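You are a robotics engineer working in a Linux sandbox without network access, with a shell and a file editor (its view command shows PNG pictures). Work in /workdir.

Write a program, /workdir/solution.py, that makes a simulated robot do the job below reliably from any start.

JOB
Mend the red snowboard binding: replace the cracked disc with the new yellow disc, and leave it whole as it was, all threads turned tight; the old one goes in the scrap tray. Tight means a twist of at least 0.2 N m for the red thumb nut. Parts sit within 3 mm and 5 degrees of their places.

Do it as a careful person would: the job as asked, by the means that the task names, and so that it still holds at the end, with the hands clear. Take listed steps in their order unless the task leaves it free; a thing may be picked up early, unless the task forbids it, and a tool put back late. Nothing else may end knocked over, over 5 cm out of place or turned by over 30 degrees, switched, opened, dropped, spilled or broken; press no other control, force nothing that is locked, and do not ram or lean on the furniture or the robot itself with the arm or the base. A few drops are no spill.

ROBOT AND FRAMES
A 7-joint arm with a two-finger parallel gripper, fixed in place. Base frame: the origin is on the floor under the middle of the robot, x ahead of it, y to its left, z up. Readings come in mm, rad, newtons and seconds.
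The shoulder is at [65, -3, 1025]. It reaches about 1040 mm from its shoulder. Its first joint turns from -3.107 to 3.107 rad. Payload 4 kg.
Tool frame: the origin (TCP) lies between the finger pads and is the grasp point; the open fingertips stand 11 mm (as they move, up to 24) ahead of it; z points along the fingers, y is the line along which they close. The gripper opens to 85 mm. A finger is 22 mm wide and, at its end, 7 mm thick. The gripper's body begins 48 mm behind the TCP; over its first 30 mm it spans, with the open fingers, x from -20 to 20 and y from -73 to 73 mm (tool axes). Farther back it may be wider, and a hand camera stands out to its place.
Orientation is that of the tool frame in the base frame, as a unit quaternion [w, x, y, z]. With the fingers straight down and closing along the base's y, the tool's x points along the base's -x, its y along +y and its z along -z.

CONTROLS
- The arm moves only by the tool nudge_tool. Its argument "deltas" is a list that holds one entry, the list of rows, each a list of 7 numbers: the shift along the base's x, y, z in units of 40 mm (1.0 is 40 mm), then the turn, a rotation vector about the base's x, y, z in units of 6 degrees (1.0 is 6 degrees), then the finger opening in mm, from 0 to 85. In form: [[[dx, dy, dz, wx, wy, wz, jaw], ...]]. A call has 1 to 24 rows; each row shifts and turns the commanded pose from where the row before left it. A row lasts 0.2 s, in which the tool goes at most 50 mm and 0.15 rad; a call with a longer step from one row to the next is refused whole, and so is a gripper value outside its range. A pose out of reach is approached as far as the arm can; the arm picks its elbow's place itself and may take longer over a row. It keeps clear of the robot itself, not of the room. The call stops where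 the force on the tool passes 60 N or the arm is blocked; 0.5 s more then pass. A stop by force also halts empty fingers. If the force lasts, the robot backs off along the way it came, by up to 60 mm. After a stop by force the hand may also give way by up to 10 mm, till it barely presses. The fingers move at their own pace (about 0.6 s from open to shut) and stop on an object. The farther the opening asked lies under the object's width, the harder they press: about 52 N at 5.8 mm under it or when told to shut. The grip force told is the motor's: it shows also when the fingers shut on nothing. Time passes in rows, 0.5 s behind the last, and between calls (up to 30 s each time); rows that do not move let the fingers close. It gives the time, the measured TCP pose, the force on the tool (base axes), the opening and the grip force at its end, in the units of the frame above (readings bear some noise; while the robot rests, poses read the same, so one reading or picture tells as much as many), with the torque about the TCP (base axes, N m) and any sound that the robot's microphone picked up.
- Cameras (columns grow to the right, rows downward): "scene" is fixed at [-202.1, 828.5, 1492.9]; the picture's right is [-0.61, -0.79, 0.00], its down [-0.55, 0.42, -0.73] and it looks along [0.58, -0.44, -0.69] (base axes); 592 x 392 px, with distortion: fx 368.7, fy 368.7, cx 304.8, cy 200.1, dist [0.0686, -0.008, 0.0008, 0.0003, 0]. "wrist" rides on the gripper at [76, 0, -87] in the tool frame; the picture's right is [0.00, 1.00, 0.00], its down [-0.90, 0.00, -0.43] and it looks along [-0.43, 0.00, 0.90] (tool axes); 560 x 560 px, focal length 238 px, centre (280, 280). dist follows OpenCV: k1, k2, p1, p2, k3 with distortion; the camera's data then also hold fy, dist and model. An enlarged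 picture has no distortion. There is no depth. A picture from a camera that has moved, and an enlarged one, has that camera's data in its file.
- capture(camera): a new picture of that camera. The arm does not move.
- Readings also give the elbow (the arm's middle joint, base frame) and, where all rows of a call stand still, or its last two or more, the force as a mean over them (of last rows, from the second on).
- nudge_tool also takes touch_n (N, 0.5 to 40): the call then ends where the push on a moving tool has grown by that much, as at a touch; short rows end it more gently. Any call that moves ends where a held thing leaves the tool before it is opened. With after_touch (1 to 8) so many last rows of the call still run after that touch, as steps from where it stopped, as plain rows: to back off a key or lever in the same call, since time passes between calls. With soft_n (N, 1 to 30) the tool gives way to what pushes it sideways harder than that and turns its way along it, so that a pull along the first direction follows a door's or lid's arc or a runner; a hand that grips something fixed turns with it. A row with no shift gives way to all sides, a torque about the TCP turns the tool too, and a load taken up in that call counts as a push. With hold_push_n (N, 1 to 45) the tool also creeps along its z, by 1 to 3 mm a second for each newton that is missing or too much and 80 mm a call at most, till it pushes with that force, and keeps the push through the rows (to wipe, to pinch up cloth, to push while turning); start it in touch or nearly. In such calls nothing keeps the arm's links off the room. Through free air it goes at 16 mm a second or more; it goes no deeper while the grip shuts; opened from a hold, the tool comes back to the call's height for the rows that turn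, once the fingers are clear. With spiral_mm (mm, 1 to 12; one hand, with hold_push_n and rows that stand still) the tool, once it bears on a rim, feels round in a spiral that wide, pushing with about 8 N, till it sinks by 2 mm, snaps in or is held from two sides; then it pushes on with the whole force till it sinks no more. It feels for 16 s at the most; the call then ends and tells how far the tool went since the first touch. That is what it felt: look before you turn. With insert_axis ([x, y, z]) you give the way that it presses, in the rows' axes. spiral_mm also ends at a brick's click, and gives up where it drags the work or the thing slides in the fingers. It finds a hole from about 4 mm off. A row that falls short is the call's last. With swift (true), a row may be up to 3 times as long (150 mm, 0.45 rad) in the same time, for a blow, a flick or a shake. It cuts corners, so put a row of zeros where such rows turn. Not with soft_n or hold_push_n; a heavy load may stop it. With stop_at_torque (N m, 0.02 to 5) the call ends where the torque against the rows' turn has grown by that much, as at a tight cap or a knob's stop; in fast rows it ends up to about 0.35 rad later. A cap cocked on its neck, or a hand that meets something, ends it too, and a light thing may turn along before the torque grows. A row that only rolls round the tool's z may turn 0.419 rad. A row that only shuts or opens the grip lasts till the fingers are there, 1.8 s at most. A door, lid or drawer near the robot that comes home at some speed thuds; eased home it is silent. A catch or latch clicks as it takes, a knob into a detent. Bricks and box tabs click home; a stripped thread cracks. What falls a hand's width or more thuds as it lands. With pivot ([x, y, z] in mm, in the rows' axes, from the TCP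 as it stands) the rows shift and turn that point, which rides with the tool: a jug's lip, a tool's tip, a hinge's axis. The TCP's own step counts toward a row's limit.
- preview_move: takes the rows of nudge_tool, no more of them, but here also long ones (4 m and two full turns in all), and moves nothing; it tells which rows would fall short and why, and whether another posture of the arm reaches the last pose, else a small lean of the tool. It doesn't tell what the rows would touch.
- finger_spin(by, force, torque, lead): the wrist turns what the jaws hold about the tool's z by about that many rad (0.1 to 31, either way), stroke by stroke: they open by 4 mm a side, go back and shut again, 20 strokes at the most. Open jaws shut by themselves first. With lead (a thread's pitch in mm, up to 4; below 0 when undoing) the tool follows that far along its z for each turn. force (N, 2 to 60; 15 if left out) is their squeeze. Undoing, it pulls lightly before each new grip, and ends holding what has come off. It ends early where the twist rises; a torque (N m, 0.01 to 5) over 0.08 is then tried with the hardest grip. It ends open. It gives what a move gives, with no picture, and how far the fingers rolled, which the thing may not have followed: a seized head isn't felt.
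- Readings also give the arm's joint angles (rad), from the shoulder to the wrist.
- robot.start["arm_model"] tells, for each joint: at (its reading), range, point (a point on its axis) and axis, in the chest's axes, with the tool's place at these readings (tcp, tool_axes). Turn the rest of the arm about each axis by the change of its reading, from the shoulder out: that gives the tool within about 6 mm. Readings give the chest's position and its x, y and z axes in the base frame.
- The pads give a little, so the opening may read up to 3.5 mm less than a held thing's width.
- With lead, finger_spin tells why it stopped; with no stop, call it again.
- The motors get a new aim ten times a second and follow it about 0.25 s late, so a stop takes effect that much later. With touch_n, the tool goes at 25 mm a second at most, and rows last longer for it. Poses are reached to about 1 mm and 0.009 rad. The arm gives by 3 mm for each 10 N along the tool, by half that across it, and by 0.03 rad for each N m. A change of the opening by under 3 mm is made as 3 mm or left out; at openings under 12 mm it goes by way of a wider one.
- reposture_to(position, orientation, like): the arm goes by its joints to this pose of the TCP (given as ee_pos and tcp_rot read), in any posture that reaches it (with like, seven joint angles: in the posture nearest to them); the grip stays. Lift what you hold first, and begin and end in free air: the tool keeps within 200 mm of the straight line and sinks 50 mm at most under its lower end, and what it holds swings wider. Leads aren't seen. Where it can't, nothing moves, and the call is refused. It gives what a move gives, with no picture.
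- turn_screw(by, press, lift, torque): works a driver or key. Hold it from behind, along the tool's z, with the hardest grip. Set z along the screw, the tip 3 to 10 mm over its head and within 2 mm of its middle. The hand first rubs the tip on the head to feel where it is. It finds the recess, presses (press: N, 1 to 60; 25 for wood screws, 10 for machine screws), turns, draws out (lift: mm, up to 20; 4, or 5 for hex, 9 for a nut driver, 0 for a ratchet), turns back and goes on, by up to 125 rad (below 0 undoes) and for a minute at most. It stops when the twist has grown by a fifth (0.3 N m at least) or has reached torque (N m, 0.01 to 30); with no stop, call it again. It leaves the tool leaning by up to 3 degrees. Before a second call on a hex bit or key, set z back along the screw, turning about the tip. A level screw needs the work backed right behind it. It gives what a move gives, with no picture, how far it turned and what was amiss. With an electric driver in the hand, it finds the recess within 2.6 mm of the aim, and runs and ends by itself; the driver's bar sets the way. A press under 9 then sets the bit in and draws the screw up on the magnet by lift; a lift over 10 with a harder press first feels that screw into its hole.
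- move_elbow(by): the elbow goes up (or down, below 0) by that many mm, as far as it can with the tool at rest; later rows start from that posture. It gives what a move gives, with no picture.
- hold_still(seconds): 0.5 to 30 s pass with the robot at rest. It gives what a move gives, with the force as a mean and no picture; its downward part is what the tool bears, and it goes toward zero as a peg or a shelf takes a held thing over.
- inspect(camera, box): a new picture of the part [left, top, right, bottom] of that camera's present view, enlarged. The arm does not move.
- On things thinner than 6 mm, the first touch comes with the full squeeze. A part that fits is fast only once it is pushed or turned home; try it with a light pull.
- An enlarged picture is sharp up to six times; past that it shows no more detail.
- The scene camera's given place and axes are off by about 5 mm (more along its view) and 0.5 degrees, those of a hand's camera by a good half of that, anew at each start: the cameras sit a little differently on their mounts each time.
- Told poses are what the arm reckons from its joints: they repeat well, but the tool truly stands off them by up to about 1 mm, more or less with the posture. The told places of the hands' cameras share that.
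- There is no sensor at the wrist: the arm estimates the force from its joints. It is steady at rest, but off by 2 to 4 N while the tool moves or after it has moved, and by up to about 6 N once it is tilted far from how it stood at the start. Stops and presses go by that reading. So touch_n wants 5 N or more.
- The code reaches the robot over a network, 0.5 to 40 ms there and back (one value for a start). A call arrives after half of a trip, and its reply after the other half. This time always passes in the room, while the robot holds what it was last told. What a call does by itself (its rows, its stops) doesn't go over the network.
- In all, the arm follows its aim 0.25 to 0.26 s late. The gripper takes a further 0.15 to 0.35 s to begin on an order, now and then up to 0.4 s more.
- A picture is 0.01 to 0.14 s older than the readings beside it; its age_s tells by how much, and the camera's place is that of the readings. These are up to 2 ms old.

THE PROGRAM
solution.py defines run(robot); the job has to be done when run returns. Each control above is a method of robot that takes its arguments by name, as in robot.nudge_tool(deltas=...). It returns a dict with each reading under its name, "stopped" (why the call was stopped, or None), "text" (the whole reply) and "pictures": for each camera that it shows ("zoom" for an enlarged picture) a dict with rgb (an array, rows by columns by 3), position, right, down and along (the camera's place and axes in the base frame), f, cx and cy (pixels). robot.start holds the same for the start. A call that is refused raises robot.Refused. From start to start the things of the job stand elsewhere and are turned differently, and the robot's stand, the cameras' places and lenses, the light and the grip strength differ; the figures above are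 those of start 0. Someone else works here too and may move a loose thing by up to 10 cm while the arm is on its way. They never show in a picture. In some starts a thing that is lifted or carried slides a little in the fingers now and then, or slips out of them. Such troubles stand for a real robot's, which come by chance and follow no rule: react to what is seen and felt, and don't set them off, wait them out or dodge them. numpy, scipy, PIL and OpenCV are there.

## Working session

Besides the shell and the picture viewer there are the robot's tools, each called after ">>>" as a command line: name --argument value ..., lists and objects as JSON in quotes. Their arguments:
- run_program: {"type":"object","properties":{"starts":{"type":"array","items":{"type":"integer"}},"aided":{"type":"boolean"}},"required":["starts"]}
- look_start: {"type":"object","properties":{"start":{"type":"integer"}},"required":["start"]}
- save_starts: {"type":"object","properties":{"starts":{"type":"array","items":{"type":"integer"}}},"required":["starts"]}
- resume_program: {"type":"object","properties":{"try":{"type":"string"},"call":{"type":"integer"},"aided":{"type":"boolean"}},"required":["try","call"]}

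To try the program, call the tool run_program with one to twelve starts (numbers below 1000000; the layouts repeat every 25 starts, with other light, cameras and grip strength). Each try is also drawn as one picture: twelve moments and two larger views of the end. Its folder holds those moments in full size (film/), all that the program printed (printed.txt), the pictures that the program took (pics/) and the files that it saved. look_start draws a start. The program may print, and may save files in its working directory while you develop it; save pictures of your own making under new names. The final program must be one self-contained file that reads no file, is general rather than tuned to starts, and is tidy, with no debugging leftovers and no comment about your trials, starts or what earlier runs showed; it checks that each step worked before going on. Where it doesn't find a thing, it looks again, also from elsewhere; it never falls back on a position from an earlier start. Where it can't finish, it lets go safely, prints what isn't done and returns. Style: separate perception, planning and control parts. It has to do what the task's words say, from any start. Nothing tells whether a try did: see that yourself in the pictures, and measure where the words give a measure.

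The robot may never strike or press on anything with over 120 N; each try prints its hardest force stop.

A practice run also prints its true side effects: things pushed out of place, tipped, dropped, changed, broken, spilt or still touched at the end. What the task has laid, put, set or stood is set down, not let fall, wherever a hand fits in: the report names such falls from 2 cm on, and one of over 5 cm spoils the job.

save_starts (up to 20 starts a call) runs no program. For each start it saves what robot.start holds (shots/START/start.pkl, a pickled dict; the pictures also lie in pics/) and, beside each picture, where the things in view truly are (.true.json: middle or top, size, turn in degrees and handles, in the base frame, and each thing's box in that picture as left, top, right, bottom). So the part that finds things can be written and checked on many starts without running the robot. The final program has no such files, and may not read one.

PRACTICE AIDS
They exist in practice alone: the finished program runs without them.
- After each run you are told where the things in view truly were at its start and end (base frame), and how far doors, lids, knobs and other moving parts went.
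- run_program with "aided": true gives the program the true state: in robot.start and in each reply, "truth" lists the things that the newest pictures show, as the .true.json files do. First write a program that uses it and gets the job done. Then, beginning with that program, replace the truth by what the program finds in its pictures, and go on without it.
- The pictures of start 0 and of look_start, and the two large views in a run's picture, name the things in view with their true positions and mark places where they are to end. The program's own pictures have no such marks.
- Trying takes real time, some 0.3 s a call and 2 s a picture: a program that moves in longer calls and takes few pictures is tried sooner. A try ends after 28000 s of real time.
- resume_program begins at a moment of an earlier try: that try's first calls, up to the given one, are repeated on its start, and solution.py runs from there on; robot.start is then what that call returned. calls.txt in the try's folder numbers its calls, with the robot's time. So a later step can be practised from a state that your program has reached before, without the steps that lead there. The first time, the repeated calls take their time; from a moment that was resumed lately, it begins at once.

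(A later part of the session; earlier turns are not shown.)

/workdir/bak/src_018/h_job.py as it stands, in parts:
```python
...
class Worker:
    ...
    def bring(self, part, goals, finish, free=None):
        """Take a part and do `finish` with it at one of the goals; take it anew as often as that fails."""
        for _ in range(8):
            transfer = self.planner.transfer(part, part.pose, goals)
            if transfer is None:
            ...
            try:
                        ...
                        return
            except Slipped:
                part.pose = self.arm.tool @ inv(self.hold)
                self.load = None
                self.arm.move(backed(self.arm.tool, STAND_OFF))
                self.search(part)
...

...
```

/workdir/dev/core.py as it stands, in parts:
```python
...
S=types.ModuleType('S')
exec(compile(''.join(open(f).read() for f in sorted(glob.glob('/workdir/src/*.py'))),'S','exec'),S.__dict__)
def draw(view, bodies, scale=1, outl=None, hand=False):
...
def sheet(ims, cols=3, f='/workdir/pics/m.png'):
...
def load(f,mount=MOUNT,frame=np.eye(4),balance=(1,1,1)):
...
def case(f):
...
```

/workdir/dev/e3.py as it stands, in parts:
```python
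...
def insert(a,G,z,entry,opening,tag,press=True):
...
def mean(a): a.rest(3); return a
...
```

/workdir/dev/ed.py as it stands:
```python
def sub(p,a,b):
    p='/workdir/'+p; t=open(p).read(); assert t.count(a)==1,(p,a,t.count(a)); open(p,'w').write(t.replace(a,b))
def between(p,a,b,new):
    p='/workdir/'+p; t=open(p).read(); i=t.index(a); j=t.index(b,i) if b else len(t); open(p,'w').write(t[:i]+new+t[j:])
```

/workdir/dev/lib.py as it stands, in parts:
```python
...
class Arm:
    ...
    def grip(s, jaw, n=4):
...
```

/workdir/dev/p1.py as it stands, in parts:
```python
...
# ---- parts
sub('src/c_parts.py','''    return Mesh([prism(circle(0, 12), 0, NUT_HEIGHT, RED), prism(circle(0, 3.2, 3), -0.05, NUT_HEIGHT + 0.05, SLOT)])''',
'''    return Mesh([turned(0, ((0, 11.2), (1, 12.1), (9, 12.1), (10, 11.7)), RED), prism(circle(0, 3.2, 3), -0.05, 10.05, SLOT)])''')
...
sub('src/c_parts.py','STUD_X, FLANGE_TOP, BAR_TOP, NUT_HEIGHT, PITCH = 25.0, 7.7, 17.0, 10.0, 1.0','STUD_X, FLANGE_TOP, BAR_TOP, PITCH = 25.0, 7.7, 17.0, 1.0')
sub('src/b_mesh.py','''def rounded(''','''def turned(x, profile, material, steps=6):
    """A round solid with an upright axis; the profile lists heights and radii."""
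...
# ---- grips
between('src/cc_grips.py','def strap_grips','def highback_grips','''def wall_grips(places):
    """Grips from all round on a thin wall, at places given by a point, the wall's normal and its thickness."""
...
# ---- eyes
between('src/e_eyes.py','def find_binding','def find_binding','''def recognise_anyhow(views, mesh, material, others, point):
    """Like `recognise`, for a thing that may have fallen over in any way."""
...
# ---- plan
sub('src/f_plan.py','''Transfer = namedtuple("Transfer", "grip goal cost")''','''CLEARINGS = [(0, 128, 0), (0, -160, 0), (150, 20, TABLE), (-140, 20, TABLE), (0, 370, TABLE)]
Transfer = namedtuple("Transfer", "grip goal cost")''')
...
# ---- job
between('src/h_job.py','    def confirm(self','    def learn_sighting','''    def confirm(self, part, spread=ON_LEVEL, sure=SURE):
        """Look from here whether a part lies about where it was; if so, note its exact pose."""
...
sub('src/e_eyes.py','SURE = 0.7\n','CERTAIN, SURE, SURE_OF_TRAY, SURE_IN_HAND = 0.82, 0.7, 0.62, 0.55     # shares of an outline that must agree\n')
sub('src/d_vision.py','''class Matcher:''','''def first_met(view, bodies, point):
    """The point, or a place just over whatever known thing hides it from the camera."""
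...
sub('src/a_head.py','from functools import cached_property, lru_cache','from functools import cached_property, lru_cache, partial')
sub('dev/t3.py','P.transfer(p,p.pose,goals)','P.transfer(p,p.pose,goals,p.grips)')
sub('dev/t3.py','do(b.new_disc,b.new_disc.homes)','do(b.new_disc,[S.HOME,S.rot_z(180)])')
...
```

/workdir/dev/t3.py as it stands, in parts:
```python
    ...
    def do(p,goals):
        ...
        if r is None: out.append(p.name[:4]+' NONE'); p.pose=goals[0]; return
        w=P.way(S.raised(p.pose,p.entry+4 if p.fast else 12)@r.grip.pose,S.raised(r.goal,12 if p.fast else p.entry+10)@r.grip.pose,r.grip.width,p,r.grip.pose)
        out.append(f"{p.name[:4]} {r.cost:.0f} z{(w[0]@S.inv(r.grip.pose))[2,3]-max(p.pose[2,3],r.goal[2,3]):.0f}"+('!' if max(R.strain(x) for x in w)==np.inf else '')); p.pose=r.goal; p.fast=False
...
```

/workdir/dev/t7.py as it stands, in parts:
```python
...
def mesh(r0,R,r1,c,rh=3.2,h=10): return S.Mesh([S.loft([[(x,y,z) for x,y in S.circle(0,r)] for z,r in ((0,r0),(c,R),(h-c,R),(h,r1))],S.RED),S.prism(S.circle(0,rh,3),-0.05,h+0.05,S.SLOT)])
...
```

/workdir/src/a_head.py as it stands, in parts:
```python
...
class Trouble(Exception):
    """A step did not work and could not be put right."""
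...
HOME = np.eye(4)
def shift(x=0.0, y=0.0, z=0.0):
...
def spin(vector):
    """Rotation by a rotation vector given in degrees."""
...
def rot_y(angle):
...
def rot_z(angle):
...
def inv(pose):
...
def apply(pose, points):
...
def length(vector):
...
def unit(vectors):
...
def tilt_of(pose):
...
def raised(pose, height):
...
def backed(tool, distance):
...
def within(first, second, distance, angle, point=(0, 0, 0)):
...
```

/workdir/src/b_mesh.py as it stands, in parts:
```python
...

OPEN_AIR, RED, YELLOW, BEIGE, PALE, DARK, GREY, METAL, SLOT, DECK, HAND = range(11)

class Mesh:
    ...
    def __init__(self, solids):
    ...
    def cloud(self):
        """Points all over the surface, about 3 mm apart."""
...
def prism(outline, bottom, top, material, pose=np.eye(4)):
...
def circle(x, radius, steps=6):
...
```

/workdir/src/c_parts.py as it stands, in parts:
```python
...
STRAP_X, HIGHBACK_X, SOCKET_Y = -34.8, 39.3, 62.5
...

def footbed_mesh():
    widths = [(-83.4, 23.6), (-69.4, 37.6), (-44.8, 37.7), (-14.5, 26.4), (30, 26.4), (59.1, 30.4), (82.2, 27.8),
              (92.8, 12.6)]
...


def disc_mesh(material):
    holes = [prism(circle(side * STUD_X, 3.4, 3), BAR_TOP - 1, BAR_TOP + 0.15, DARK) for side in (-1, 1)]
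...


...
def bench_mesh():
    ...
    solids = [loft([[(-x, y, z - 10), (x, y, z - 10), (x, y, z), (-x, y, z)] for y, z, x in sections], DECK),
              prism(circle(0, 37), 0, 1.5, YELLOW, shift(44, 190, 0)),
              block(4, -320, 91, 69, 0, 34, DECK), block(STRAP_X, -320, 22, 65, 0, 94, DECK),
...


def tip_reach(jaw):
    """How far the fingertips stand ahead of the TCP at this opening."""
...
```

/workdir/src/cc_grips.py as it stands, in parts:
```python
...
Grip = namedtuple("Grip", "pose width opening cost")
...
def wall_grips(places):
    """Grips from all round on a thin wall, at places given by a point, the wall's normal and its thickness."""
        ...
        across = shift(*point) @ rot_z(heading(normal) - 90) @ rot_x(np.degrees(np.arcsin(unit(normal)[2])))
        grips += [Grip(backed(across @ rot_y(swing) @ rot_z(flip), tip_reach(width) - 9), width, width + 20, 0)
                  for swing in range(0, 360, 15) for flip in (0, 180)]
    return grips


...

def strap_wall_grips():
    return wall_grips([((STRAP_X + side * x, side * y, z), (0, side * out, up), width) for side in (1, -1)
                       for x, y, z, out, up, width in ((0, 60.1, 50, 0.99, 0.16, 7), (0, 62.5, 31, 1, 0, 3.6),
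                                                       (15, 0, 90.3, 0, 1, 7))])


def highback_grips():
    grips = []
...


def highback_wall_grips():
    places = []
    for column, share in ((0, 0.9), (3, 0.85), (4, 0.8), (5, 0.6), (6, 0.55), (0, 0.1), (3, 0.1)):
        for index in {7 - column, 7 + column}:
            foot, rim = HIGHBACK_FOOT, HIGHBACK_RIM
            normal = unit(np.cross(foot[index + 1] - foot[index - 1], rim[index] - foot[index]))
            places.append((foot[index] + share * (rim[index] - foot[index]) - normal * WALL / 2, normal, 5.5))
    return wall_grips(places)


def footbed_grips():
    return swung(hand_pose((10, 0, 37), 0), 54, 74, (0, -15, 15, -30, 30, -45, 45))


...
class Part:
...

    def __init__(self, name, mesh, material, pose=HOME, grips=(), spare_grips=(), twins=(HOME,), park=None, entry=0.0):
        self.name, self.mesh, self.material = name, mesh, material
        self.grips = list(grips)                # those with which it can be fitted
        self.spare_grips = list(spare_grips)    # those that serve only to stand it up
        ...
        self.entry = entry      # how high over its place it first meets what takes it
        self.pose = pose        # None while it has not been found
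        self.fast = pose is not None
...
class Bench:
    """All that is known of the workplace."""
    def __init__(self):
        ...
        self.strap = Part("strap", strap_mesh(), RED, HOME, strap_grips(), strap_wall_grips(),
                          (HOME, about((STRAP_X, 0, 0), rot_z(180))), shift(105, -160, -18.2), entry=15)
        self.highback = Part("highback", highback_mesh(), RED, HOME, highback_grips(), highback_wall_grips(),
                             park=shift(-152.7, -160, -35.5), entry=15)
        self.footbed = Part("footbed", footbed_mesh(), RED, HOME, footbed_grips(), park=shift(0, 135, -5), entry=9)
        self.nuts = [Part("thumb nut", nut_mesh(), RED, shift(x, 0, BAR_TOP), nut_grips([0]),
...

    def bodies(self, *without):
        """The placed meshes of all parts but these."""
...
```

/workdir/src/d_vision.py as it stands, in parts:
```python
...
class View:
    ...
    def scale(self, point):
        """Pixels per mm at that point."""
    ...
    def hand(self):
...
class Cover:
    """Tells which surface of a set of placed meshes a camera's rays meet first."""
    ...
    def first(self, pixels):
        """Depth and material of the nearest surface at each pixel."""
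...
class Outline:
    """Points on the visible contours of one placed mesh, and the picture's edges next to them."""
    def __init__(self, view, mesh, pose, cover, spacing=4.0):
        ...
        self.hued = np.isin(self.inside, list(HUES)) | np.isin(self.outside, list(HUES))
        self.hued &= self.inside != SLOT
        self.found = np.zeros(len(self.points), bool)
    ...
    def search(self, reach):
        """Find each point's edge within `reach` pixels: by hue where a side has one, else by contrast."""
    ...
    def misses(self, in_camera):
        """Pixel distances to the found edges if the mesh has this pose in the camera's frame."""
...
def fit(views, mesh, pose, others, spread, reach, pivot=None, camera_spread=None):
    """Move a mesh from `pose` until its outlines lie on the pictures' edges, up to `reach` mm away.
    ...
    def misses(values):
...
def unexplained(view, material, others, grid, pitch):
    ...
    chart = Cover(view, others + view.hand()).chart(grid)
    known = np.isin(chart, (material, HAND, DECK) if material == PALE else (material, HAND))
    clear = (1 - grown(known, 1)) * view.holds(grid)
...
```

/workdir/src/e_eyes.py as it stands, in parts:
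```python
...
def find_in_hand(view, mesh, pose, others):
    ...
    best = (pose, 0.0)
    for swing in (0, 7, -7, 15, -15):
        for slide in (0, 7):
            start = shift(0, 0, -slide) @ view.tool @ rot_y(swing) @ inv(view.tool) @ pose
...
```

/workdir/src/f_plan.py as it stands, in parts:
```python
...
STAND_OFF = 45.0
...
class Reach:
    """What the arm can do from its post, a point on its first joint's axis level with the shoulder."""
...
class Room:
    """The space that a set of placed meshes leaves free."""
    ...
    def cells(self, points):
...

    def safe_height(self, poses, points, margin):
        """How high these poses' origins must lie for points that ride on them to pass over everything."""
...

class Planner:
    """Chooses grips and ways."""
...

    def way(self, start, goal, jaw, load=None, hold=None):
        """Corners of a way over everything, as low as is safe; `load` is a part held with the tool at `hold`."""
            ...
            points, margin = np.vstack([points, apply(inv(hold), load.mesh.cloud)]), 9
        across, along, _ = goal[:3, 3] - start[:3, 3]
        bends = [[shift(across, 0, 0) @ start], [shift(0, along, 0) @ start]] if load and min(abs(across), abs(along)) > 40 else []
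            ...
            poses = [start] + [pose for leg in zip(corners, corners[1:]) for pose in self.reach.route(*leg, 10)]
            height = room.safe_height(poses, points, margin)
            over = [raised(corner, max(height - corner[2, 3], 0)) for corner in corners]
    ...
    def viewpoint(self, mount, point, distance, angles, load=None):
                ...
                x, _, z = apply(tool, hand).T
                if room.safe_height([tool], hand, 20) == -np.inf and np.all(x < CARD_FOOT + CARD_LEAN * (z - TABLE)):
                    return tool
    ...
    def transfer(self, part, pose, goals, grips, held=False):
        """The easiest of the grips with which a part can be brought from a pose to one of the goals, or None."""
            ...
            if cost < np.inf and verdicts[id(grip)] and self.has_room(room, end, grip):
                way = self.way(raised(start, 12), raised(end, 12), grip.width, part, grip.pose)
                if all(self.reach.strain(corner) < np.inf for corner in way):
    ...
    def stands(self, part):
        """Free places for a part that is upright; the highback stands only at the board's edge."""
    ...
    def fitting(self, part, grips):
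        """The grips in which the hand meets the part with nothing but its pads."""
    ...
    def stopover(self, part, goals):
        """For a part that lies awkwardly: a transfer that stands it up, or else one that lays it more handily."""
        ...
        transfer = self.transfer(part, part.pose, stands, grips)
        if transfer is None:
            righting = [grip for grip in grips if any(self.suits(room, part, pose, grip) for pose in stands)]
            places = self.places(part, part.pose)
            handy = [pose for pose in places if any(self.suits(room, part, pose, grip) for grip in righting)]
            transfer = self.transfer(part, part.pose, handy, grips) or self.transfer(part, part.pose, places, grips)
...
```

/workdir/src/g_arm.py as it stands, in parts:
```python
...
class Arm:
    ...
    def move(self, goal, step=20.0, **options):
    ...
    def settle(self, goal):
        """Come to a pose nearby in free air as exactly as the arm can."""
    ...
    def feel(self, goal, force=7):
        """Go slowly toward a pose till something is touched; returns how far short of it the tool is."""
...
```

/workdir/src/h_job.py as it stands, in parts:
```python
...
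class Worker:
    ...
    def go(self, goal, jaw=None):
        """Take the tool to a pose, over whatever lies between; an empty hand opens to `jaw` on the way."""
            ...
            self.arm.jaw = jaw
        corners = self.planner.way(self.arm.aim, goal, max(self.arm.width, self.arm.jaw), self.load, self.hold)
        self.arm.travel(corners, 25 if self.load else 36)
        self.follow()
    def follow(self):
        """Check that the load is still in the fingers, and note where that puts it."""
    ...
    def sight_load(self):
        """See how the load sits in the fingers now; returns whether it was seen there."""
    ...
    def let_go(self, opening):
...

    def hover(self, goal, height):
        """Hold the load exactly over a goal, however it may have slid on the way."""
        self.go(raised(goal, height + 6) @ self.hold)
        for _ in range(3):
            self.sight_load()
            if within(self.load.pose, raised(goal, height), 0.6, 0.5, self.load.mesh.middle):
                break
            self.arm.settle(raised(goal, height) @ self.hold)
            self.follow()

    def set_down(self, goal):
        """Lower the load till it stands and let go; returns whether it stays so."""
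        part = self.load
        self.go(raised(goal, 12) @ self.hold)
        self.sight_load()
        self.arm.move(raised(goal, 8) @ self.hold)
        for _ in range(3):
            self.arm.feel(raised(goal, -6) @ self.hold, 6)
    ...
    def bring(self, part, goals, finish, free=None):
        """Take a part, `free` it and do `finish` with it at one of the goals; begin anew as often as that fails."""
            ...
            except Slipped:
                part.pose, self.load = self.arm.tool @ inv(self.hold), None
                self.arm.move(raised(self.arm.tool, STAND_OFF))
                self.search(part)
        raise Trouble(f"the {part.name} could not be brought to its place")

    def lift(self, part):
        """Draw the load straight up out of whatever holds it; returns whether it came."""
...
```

View /workdir/runs/019_start37/film.png

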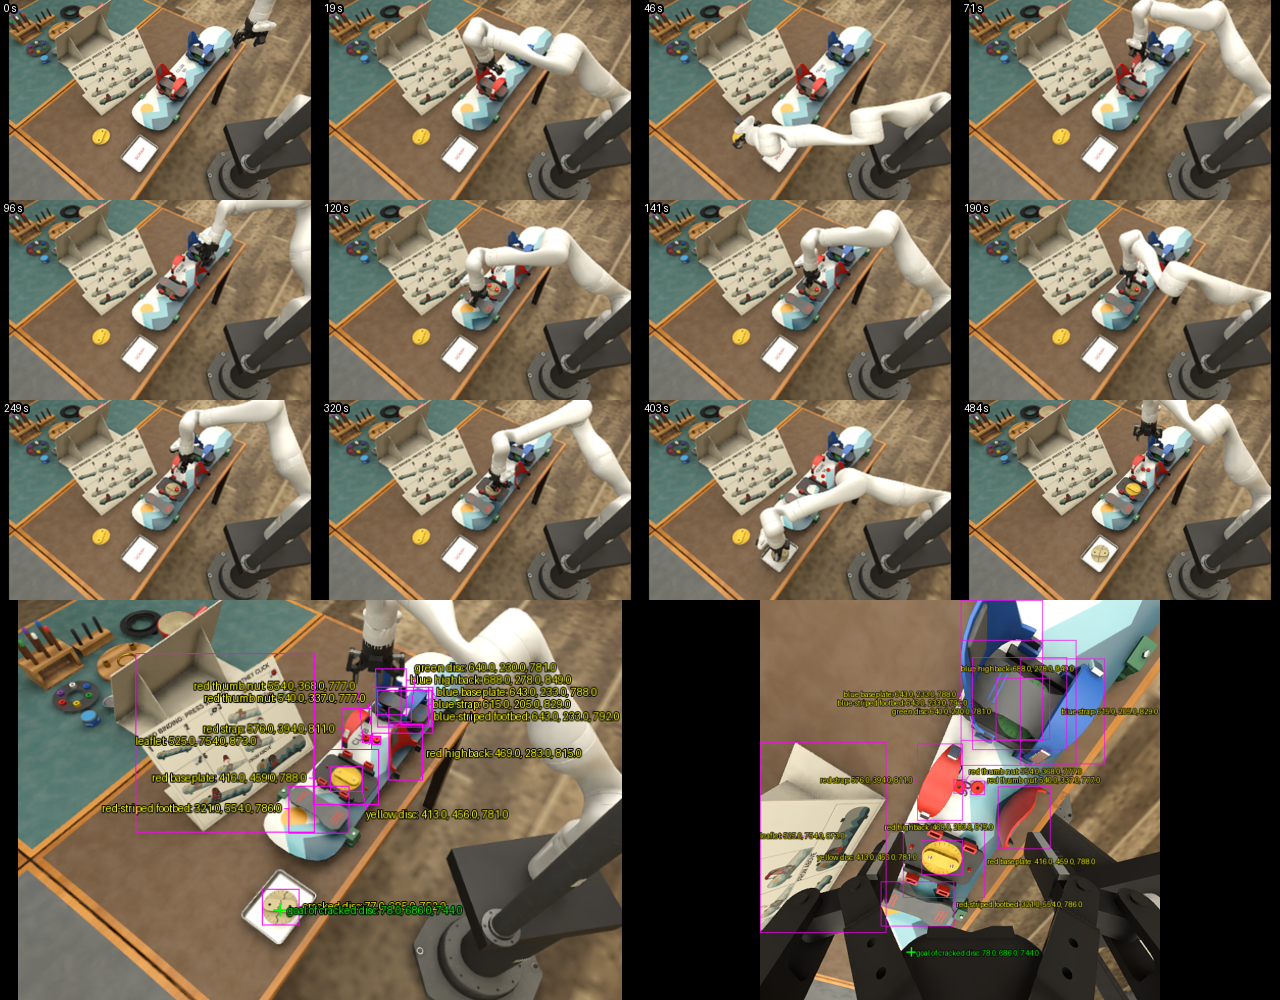

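```bash
cd /workdir/dev && cat >> core.py <<'E'
def agree_im(d, mesh=None, k=0):
    b=d['bench']; v=d['V'][k]; pose=d['pose']
    part=min((p for p in b.parts[1:] if p.pose is not None),key=lambda p:np.abs(p.pose-pose).sum()+(0 if mesh is None or p.name==mesh else 1e6))
    cov=S.Cover(v,[(part.mesh,pose)]+b.bodies(part)+v.hand()); w=max(3.0,v.scale(S.apply(pose,part.mesh.middle)))
    o=S.Outline(v,part.mesh,pose,cov).search(w); ok=o.found&(np.abs(o.misses(S.inv(v.pose)@pose))<w/2)
    im=np.ascontiguousarray((255*(np.clip(v.image[...,:3],0,255)/255)**.8).astype(np.uint8))
    for q,g,h in zip(o.pixels,ok,o.hued):
        if h: cv2.circle(im,tuple(q.round().astype(int).tolist()),1 if g else 2,(0,255,0) if g else (0,0,255),-1)
    return im
E
cat > t8.py <<'E'
from core import *
ims=[agree_im(case(f'../runs/019_start{s}/{n}.pkl'),m) for s,n,m in ((28,'060_conf','strap'),(11,'012_conf','strap'),(32,'068_conf','footbed'),(5,'054_hand','footbed'),(28,'010_hand','strap'),(28,'009_hand','strap'))]
sheet(ims)
E
python3 t8.py; cat ../runs/019_start*/log.txt | grep -E "confirm.* True" | sed -E 's/.*confirm (.*) [0-9]+ True ([0-9.]+).*/\1 \2/' | sort | awk '{k=$1; if(!(k in m)||$NF<m[k])m[k]=$NF; s[k]+=$NF;n[k]++} END{for(k in m)print k,m[k],s[k]/n[k],n[k]}'
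```

```text
scrap 0.93 0.955417 24
footbed 0.72 0.839118 34
highback 0.91 0.945946 37
yellow 0.94 0.9736 25
thumb 0.95 0.959348 46
strap 0.73 0.792059 34
cracked 0.93 0.936667 12
baseplate 0.91 0.920851 47
```

View /workdir/pics/m.png

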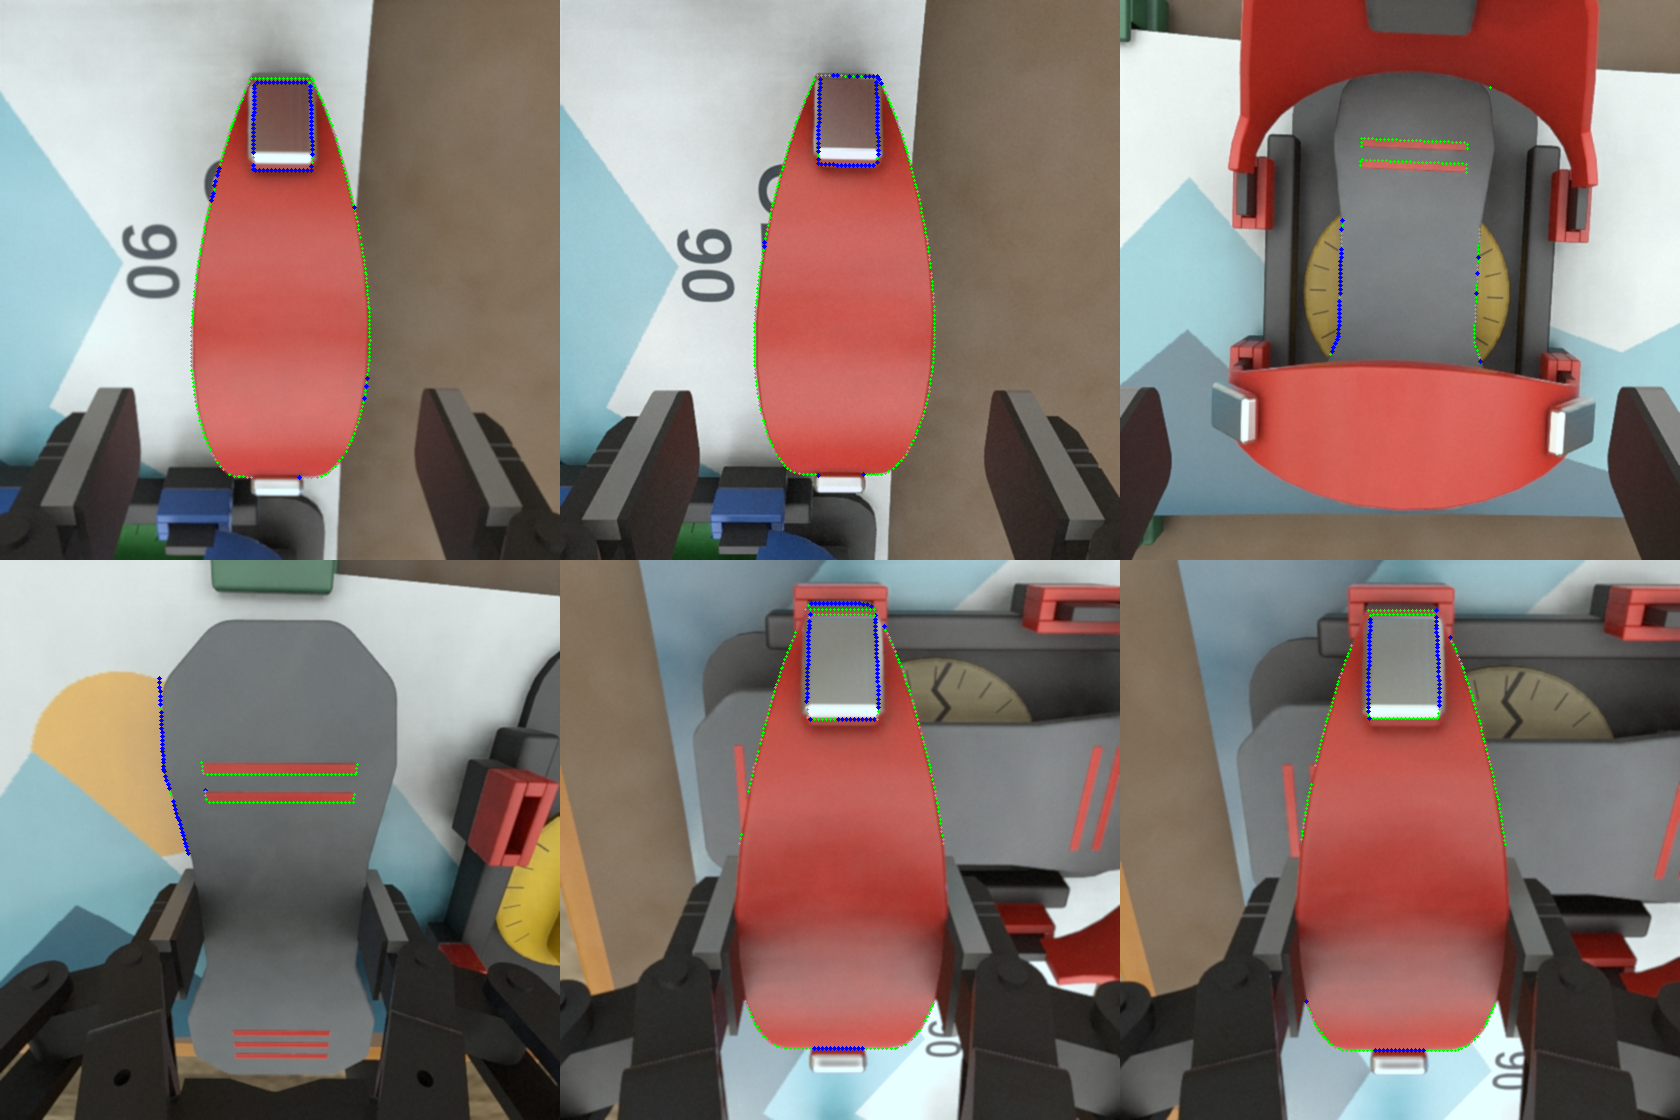

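```bash
cd /workdir/dev && cat > p2.py <<'E'
from ed import *
sub('src/b_mesh.py','OPEN_AIR, RED, YELLOW, BEIGE, PALE, DARK, GREY, METAL, SLOT, DECK, HAND = range(11)','OPEN_AIR, RED, YELLOW, BEIGE, PALE, DARK, GREY, METAL, SLOT, DECK, SUN, HAND = range(12)')
sub('src/c_parts.py','prism(circle(0, 37), 0, 1.5, YELLOW, shift(44, 190, 0))','prism(circle(0, 37), 0, 1.5, SUN, shift(44, 190, 0))')
sub('src/d_vision.py','self.hued &= self.inside != SLOT','self.hued &= ~np.isin(self.inside, (SLOT, METAL)) & (self.outside != METAL)')
sub('src/d_vision.py','(material, HAND, DECK) if material == PALE else (material, HAND))','(material, HAND, SUN, DECK if material == PALE else SUN))')
sub('src/e_eyes.py','''    for swing in (0, 7, -7, 15, -15):
        for slide in (0, 7):''','''    for swing in (0, 7, -7, 15, -15):
        for slide in (0, 7, 14, 21, 28):''')
# slack
sub('src/cc_grips.py','''    def __init__(self, name, mesh, material, pose=HOME, grips=(), spare_grips=(), twins=(HOME,), park=None, entry=0.0):
''','''    def __init__(self, name, mesh, material, pose=HOME, grips=(), spare_grips=(), twins=(HOME,), park=None,
                 entry=0.0, slack=9.0):
''')
sub('src/cc_grips.py','''        self.pose = pose        #''','''        self.slack = slack      # how far it can slide down in the fingers and still be held
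        self.pose = pose        #''')
sub('src/cc_grips.py','shift(105, -160, -18.2), entry=15)','shift(105, -160, -18.2), entry=15, slack=22)')
sub('src/cc_grips.py','park=shift(-152.7, -160, -35.5), entry=15)','park=shift(-152.7, -160, -35.5), entry=15, slack=24)')
sub('src/cc_grips.py','park=shift(0, 135, -5), entry=9)','park=shift(0, 135, -5), entry=9, slack=18)')
between('src/f_plan.py','    def safe_height','class Planner','''    def safe_height(self, poses, points, margin, headroom):
        """How high these poses' origins must lie for points that ride on them to pass over everything."""
        heights = cv2.dilate(self.heights, np.ones((2 * int(margin / self.CELL) + 1,) * 2, np.uint8))
        needed = [-np.inf]
        for pose in poses:
            placed = apply(pose, points)
            lift = (heights[self.cells(placed)] + headroom - placed[:, 2]).max()
            if lift > 0:
                needed.append(pose[2, 3] + lift)
        return max(needed)


''')
between('src/f_plan.py','    def way(self','        across, along','''    def way(self, start, goal, jaws, load=None, hold=None):
        """Corners of a way over everything, as low as is safe, while the opening goes from one of `jaws` to the other.

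        `load` is a part held with the tool at `hold`.
        """
        room = Room(self.bench.bodies(load))
        hand = np.vstack([self.hand(jaw)[::5] for jaw in {*jaws, sum(jaws) / 2}])
        riders = [(hand, 9, 9), (apply(inv(hold), load.mesh.cloud), 9, load.slack)] if load else [(hand, 14, 14)]
''')
sub('src/f_plan.py','height = room.safe_height(poses, points, margin)','height = max(room.safe_height(poses, *rider) for rider in riders)')
sub('src/f_plan.py','room.safe_height([tool], hand, 20)','room.safe_height([tool], hand, 20, 20)')
sub('src/f_plan.py','raised(end, 12), grip.width, part, grip.pose)','raised(end, 12), (grip.width,) * 2, part, grip.pose)')
sub('src/h_job.py','''        corners = self.planner.way(self.arm.aim, goal, max(self.arm.width, self.arm.jaw), self.load, self.hold)
''','''        jaws = self.arm.width, self.arm.width if self.load else self.arm.jaw
        corners = self.planner.way(self.arm.aim, goal, jaws, self.load, self.hold)
''')
between('src/h_job.py','    def hover(self','    def set_down','''    def hover(self, goal, height):
        """Hold the load exactly over a goal, however it may have slid on the way."""
        self.go(raised(goal, height + self.load.slack - 3) @ self.hold)
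        for _ in range(4):
            self.sight_load()
            if within(self.load.pose, raised(goal, height), 0.6, 0.5, self.load.mesh.middle):
                break
            if self.arm.feel(raised(goal, height) @ self.hold, 10) < 3:
                self.arm.settle(raised(goal, height) @ self.hold)
            self.follow()

''')
sub('src/h_job.py','''        self.go(raised(goal, 12) @ self.hold)
        self.sight_load()
        self.arm.move(raised(goal, 8) @ self.hold)
''','''        self.go(raised(goal, part.slack + 3) @ self.hold)
        self.sight_load()
        self.arm.feel(raised(goal, 8) @ self.hold, 10)
''')
sub('src/h_job.py','''            if transfer is None:
                raise Trouble(f"the {part.name} lies where the hand cannot take it")
            try:''','''            if transfer is None:
                self.make_room(part)
                continue
            try:''')
sub('src/h_job.py','''    def lift(self, part):''','''    def make_room(self, part):
        """Move away the nearest loose part that may be in the hand's way."""
        for other in self.bench.neighbours(part):
            away = [pose for pose in self.planner.stands(other)
                    if length(apply(pose, other.mesh.middle) - part.middle) > other.mesh.radius + 90]
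            if self.planner.transfer(other, other.pose, away, other.grips):
                self.bring(other, away, self.set_down)
                return
        raise Trouble(f"the {part.name} lies where the hand cannot take it")

    def lift(self, part):''')
sub('src/cc_grips.py','''    def bodies(self''','''    def neighbours(self, part):
        """The loose parts near a part, the nearest first."""
        gaps = {other: np.linalg.norm((apply(other.pose, other.mesh.cloud) - part.middle)[:, :2], axis=1).min()
                for other in (*self.nuts, self.strap, self.footbed, self.highback) if other is not part and not other.fast}
        return sorted((other for other in gaps if gaps[other] < part.mesh.radius + 70), key=gaps.get)

    def bodies(self''')
sub('dev/t3.py','r.grip.width,p,r.grip.pose)','(r.grip.width,)*2,p,r.grip.pose)')
E
python3 p2.py; cat > t9.py <<'E'
from core import *
import re
cs=[]
for f in sorted(glob.glob('../runs/019_start*/log.txt')):
    for l in open(f):
        m=re.search(r'confirm (footbed|strap) (\d+) True',l)
        if m: cs.append((m[1],f[:-7]+m[2]+'_conf.pkl'))
src=''.join(open(f).read() for f in sorted(glob.glob('/workdir/src/*.py')))
ds=[(n,case(f)) for n,f in cs]
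for w in ('26.4','26.8','27.2'):
    exec(src[src.index('def footbed_mesh'):src.index('def disc_mesh')].replace('26.4',w),S.__dict__); fm=S.footbed_mesh(); out={}
    for n,d in ds:
        if n=='strap' and w!='26.4': continue
        b=d['bench']; p=getattr(b,n); r=S.fit(d['V'],fm if n=='footbed' else p.mesh,d['start'],b.bodies(p),S.ON_LEVEL,9); out.setdefault(n,[]).append(r[1])
    print(w,{k:np.sort(v)[[0,1,2,len(v)//2,-1]] for k,v in out.items()})
E
python3 t9.py; python3 t3.py | cut -c1-250 | sed -n '2p;8p;13p'
```

```text
26.4 {'strap': array([0.84, 0.87, 0.88, 0.94, 0.97]), 'footbed': array([0.72, 0.75, 0.76, 0.96, 0.97])}
26.8 {'footbed': array([0.93, 0.93, 0.93, 0.96, 0.97])}
27.2 {'footbed': array([0.85, 0.87, 0.9 , 0.96, 0.97])}
0 [-523.   28.] ['stra 3 z38', 'high 3 z40', 'foot 0 z46', 'thum 0 z25', 'thum 0 z25', 'crac 0 z44', 'yell 32 z32', 'thum 0 z39', 'thum 0 z25', 'foot 0 z46', 'high 3 z40', 'stra 3 z38'] 2.6
6 [-622.  -23.] ['stra 20 z38', 'high 8 z40', 'foot 0 z46', 'thum 0 z25', 'thum 0 z25', 'crac 10 z45', 'yell 53 z32', 'thum 0 z25', 'thum 0 z25', 'foot 0 z46', 'high 8 z40', 'stra 20 z38'] 2.7
11 [-622.  -72.] ['stra 7 z38', 'high 5 z40', 'foot 0 z46', 'thum 0 z25', 'thum 0 z25', 'crac 10 z45', 'yell 31 z42', 'thum 0 z25', 'thum 0 z25', 'foot 0 z46', 'high 5 z40', 'stra 7 z38'] 2.3
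```

```bash
cd /workdir/dev && sed -i 's/(-14.5, 26.4), (30, 26.4)/(-14.5, 26.8), (30, 26.8)/' ../src/c_parts.py && python3 - <<'E'
from ed import *
sub('src/h_job.py','''                part.pose, self.load = self.arm.tool @ inv(self.hold), None
                self.arm.move(raised(self.arm.tool, STAND_OFF))
''','''                part.pose = self.arm.tool @ inv(self.hold)
                self.let_go(self.grip.opening)
''')
E
cat > t10.py <<'E'
from core import *
import time
from scipy.spatial import ConvexHull
def rests(m):
    pl=ConvexHull(m.points).equations; c=m.cloud.mean(0); out=[]
    for n,o in zip(pl[:,:3],pl[:,3]):
        h=-(n@c+o); f=c+n*h
        if (pl[:,:3]@f+pl[:,3]).max()<.01 and all(n@x[0]<.97 for x in out): out.append((n,h))
    return out
def lay(m,n,yaw,xy,z=0):
    ax=np.cross(n,(0,0,-1)); R=S.spin(S.unit(ax if S.length(ax)>1e-6 else (1,0,0))*np.degrees(np.arccos(np.clip(-n[2],-1,1)))); R=S.rot_z(yaw)@R
    p=S.apply(R,m.points); c=(p.min(0)+p.max(0))/2
    return S.shift(xy[0]-c[0],xy[1]-c[1],z-p[:,2].min())@R
if __name__=='__main__':
    b=S.Bench(); P=S.Planner(b,S.Reach(np.array([-523,28,254.])))
    for p in (b.strap,b.highback,b.footbed,b.nuts[0]):
        t=time.time(); print(p.name,len(p.spare_grips),len(P.fitting(p,p.spare_grips)),f'{time.time()-t:.1f}s',[(n.round(2).tolist(),round(h)) for n,h in rests(p.mesh)][:9])
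E
python3 t10.py
```

```text
strap 288 110 1.2s [([-0.98, 0.0, -0.19], 19), ([0.98, -0.0, -0.19], 19), ([-0.0, -0.0, -1.0], 53), ([0.0, 0.04, 1.0], 23)]
highback 576 126 2.3s [([0.98, 0.08, -0.16], 15), ([-0.81, -0.0, 0.58], 23)]
footbed 0 0 0.0s [([0.0, -0.83, -0.55], 30), ([0.0, 0.83, -0.55], 30), ([-0.99, -0.0, -0.12], 81), ([0.0, -0.0, -1.0], 22), ([0.0, 0.0, 1.0], 7)]
thumb nut 84 84 0.7s [([-0.71, -0.71, 0.0], 12), ([-0.87, -0.5, -0.0], 12), ([-0.26, -0.97, 0.0], 12), ([-0.5, -0.87, -0.0], 12), ([-0.81, -0.46, 0.37], 13), ([-0.97, 0.26, 0.0], 12), ([-0.9, 0.24, 0.37], 13), ([-1.0, -0.0, -0.0], 12), ([-0.97, -0.26, 0.0], 12)]
```

```bash
cd /workdir/dev && cat > t11.py <<'E'
from t10 import *
rng=np.random.default_rng(int(sys.argv[1])); name=sys.argv[2]
for trial in range(int(sys.argv[3])):
    post=np.array([[-523,28,254.],[-622,-72,254],[-455,-80,254],[-572,-122,254]][trial%4])
    b=S.Bench(); P=S.Planner(b,S.Reach(post))
    b.new_disc.pose=S.shift(100,340,-32.5); b.tray.pose=S.shift(-70,400,-32)
    p=getattr(b,name) if name!='nut' else b.nuts[0]
    if name!='strap': b.strap.pose=b.strap.park; b.strap.fast=False
    if name=='nut':
        for q in (b.highback,b.footbed): q.pose=q.park; q.fast=False
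    R=[r for r in rests(p.mesh) if abs(r[0][2])<(.7 if name!='nut' else .1)]; n=R[rng.integers(len(R))][0]
    room=S.Room(b.bodies(p))
    while True:
        pose=lay(p.mesh,n,rng.uniform(0,360) if rng.random()<.4 else rng.normal(0,15),(rng.uniform(-40,40),rng.uniform(-190,-100)))
        c=S.apply(pose,p.mesh.cloud)
        if room.misses(c[c[:,2]>5],2): break
    p.pose=pose; out=[]; t=time.time(); goals=[p.park] if trial%2 else [p.home]
    for k in range(4):
        r=P.transfer(p,p.pose,goals,p.grips)
        if r: out.append(f'direct {r.cost:.0f}'); break
        r=P.stopover(p,goals)
        if r is None: out.append('NONE'); break
        out.append(f"-> {S.apply(r.goal,p.mesh.middle).round()} tilt {S.tilt_of(r.goal):.0f} leans {S.tilt_of(p.pose@r.grip.pose@S.DOWNWARD):.0f}/{S.tilt_of(r.goal@r.grip.pose@S.DOWNWARD):.0f} w{r.grip.width} c{r.cost:.0f}"); p.pose=r.goal
    print(post[:2],n.round(1),S.apply(pose,p.mesh.middle).round(),out,f'{time.time()-t:.0f}s',flush=True)
E
(timeout 560 python3 t11.py 1 strap 8 > /tmp/a.txt 2>&1 &) ; timeout 560 python3 t11.py 2 highback 8; cat /tmp/a.txt
```

```text
[-523.   28.] [-0.8 -0.   0.6] [ -38. -161.   11.] ['NONE'] 5s
[-622  -72] [ 1.   0.1 -0.2] [ -21. -139.   28.] ['NONE'] 5s
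[-455  -80] [-0.8 -0.   0.6] [ -28. -153.   11.] ['-> [ -15. -169.   11.] tilt 126 leans 52/52 w5.5 c0', '-> [ -15. -169.   11.] tilt 126 leans 52/52 w5.5 c0', '-> [ -15. -169.   11.] tilt 126 leans 52/52 w5.5 c0', '-> [ -15. -169.   11.] tilt 126 leans 52/52 w5.5 c0'] 20s
[-572 -122] [-0.8 -0.   0.6] [  -1. -140.   11.] ['NONE'] 5s
[-523.   28.] [ 1.   0.1 -0.2] [ -11. -148.   28.] ['NONE'] 5s
[-622  -72] [-0.8 -0.   0.6] [   9. -169.   11.] ['NONE'] 5s
[-455  -80] [ 1.   0.1 -0.2] [ -18. -161.   28.] ['NONE'] 6s
[-572 -122] [ 1.   0.1 -0.2] [  12. -152.   28.] ['NONE'] 5s
[-523.   28.] [-1.   0.  -0.2] [  35. -163.   16.] ['-> [  -6. -168.   16.] tilt 79 leans 11/11 w7 c1', '-> [  -6. -168.   16.] tilt 79 leans 46/46 w7 c0', '-> [  -6. -168.   16.] tilt 79 leans 46/46 w7 c0', '-> [  -6. -168.   16.] tilt 79 leans 46/46 w7 c0'] 28s
```

```bash
cd /workdir/dev && cat /tmp/a.txt | cut -c1-200 | tail -7; cat > t12.py <<'E'
from t10 import *
b=S.Bench(); P=S.Planner(b,S.Reach(np.array([-523,28,254.])))
for p in (b.strap,b.highback):
    G=P.fitting(p,p.spare_grips); R=[lay(p.mesh,r[0],0,(0,0)) for r in rests(p.mesh) if abs(r[0][2])<.7]
    seen={}
    for g in G:
        pt=tuple(S.apply(g.pose,(0,0,S.tip_reach(g.width)-9)).round().tolist())
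        if pt[1]>=0 and g.pose[2,0]>=0: seen.setdefault(pt,[]).append('/'.join(f'{S.tilt_of(q@g.pose@S.DOWNWARD):.0f}' for q in [S.HOME]+R))
    for k,v in seen.items(): print(p.name,k,v)
E
python3 t12.py
```

```text
[-523.   28.] [-1.   0.  -0.2] [  35. -163.   16.] ['-> [  -6. -168.   16.] tilt 79 leans 11/11 w7 c1', '-> [  -6. -168.   16.] tilt 79 leans 46/46 w7 c0', '-> [  -6. -168.   16.] tilt 79 leans 46/46 
[-622  -72] [ 1.  -0.  -0.2] [  -4. -142.   16.] ['-> [  -2. -163.   16.] tilt 79 leans 11/11 w7 c2', '-> [  -2. -163.   16.] tilt 79 leans 32/32 w7 c0', '-> [  -2. -163.   16.] tilt 79 leans 32/32 w7
strap (-35.0, 60.0, 50.0) ['171/101/101', '171/101/101', '162/116/86', '149/131/71', '105/176/26', '90/169/11', '75/154/4', '90/11/169', '105/26/176', '134/56/146', '149/71/131', '162/86/116']
strap (-35.0, 62.0, 31.0) ['180/101/101', '180/101/101', '165/116/86', '150/131/71', '90/169/11', '75/154/4', '90/11/169', '105/26/176', '150/71/131', '165/86/116']
strap (-20.0, 0.0, 90.0) ['90/11/169', '90/11/169', '90/19/161', '90/32/148', '90/46/134', '90/169/11', '90/46/134', '90/46/134', '90/32/148', '90/32/148', '90/19/161', '90/19/161']
strap (-50.0, 0.0, 90.0) ['90/11/169', '90/11/169', '90/134/46', '90/148/32', '90/161/19', '90/169/11', '90/161/19', '90/161/19', '90/148/32', '90/148/32', '90/134/46', '90/134/46']
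highback (91.0, 36.0, 115.0) ['120/73/94', '105/70/103', '90/68/111', '75/68/119', '60/70/124', '45/73/127', '31/77/128', '16/82/125', '7/87/120', '16/93/113']
highback (81.0, 46.0, 92.0) ['105/60/110', '90/58/119', '75/57/128', '60/60/134', '45/64/136', '30/70/135', '16/77/129', '5/85/122', '16/93/112']
highback (67.0, 55.0, 55.0) ['177/97/56', '15/72/135', '3/83/124']
highback (60.0, 59.0, 48.0) ['180/99/54', '60/32/161', '45/43/161']
highback (90.0, 0.0, 46.0) ['171/90/63', '163/91/64', '149/92/67', '149/88/67', '163/89/64']
highback (81.0, 37.0, 45.0) ['173/93/60', '164/87/67', '149/103/52', '164/98/55']
```

```bash
cd /workdir/dev && cat > p3.py <<'E'
from ed import *
sub('src/cc_grips.py','''        grips += [Grip(backed(across @ rot_y(swing) @ rot_z(flip), tip_reach(width) - 9), width, width + 20, 0)
                  for swing in range(0, 360, 15) for flip in (0, 180)]''','''        grips += [Grip(backed(across @ rot_y(swing) @ rot_z(flip), tip_reach(width) - 9), width, width + 15, 0)
                  for swing in range(0, 360, 8) for flip in (0, 180)]''')
between('src/cc_grips.py','def strap_wall_grips','def highback_grips','''def strap_wall_grips():
    legs = [((STRAP_X + x, side * y, z), (0, side, up), width) for side in (1, -1) for x in (-5, 5)
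            for y, z, up, width in ((60.1, 50, 0.16, 7), (62.5, 33, 0, 3.6))]
    return wall_grips(legs + [((STRAP_X + x, 0, 90.3), (0, 0, 1), 7) for x in (-15, 15)])


''')
between('src/cc_grips.py','def highback_wall_grips','def footbed_grips','''def highback_wall_grips():
    wings = [((x, side * y, z), (out, side, down), 5) for side in (1, -1)
             for x, y, z, out, down in ((52, 61.3, 50, 0.22, 0), (58, 59.6, 50, 0.4, 0), (66, 55.2, 58, 0.8, -0.06),
                                        (81, 46, 92, 1.45, -0.2))]
    tabs = [((HIGHBACK_X, side * SOCKET_Y, 33), (0, 1, 0), 3.6) for side in (1, -1)]
    return wall_grips(wings + tabs + [((102, 0, 125), (1, 0, -0.16), 5), ((90, 0, 45), (1, 0, -0.16), 5)])


''')
E
python3 p3.py; python3 t12.py | cut -c1-330; python3 - <<'E'
import sys; sys.path.insert(0,'/workdir/dev')
from core import *
foot,rim=S.HIGHBACK_FOOT,S.HIGHBACK_RIM
for i,z in ((13,50),(12,58),(11,92),(14,50)):
    j=min(i+1,14); n=S.unit(np.cross(foot[j]-foot[i-1],rim[i]-foot[i])); sh=(z-35.5)/(rim[i][2]-35.5); print(foot[i]+sh*(rim[i]-foot[i])-n*1.95,n/n[1])
E
```

```text
strap (-40.0, 60.0, 50.0) ['171/101/101', '171/101/101', '168/109/93', '162/117/85', '154/125/77', '147/133/69', '124/157/45', '108/173/29', '100/178/21', '92/171/13', '84/163/5', '76/155/4', '68/147/11', '84/5/163', '92/13/171', '100/21/178', '108/29/173', '147/69/133', '154/77/125', '162/85/117', '168/93/109']
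strap (-40.0, 62.0, 33.0) ['180/101/101', '180/101/101', '172/109/93', '164/117/85', '156/125/77', '108/173/29', '84/163/5', '76/155/3', '100/21/179', '172/93/109']
strap (-30.0, 60.0, 50.0) ['171/101/101', '171/101/101', '168/109/93', '162/117/85', '154/125/77', '147/133/69', '116/165/37', '108/173/29', '100/178/21', '92/171/13', '84/163/5', '68/11/147', '76/4/155', '84/5/163', '92/13/171', '100/21/178', '108/29/173', '116/37/165', '124/45/157', '147/69/133', '154/77/125', '162/85/117', '1
strap (-30.0, 62.0, 33.0) ['180/101/101', '180/101/101', '172/109/93', '140/61/141', '172/93/109']
strap (-50.0, 0.0, 90.0) ['90/11/169', '90/11/169', '90/14/166', '90/135/45', '90/143/37', '90/150/30', '90/157/23', '90/164/16', '90/168/12', '90/168/12', '90/168/12', '90/164/16', '90/164/16', '90/157/23', '90/157/23', '90/150/30', '90/150/30', '90/143/37', '90/143/37', '90/135/45', '90/135/45', '90/14/166', '90/14/166']
strap (-20.0, 0.0, 90.0) ['90/11/169', '90/11/169', '90/14/166', '90/19/161', '90/26/154', '90/34/146', '90/41/139', '90/164/16', '90/168/12', '90/168/12', '90/168/12', '90/164/16', '90/164/16', '90/49/131', '90/49/131', '90/41/139', '90/41/139', '90/34/146', '90/34/146', '90/26/154', '90/26/154', '90/19/161', '90/19/161', '90/1
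highback (52.0, 61.0, 50.0) ['180/99/54', '180/99/54', '172/91/62', '164/84/70', '156/76/78', '148/68/86', '108/32/125', '92/20/141', '76/17/156', '68/21/163', '60/26/168', '52/33/170', '44/40/166', '36/47/160', '28/54/153', '20/62/145', '12/70/137', '4/77/130', '4/85/122', '164/114/39', '172/107/47']
highback (58.0, 60.0, 50.0) ['180/99/54', '180/99/54', '172/92/62', '68/28/157', '60/32/161', '52/37/162', '44/43/161', '36/50/156', '28/56/150', '20/63/144', '12/70/137', '4/77/129', '4/85/122', '164/113/40', '172/106/47']
highback (66.0, 55.0, 58.0) ['177/97/56', '52/50/148', '44/54/147', '36/58/146', '28/63/142', '20/69/138', '12/74/133', '5/80/127', '172/103/50']
highback (81.0, 46.0, 92.0) ['174/93/60', '108/63/106', '100/61/111', '92/60/116', '84/60/121', '76/60/125', '68/61/128', '60/63/131', '52/65/132', '44/67/133', '37/70/133', '29/73/131', '21/77/129', '14/81/126', '8/85/122', '8/89/118', '14/93/113']
highback (39.0, 62.0, 33.0) ['180/99/54', '180/99/54', '172/91/62', '164/83/70', '156/75/78', '148/67/86', '140/59/94', '132/51/102', '124/43/110', '116/35/118', '108/27/126', '100/19/134', '92/12/142', '84/5/150', '76/7/158', '68/14/166', '60/21/174', '52/29/178', '44/37/170', '36/45/162', '28/53/154', '20/61/146', '4/85/122', 
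highback (90.0, 0.0, 45.0) ['171/90/63', '168/91/64', '162/91/64', '154/92/66', '147/92/68', '147/88/68', '154/88/66', '162/89/64', '168/89/64']
[60.38 59.16 50.01] [ 0.4   1.   -0.01]
[67.1  55.38 58.09] [ 0.82  1.   -0.06]
[80.73 46.08 92.17] [ 1.32  1.   -0.14]
[45.7  62.65 50.03] [ 0.2   1.   -0.01]
```

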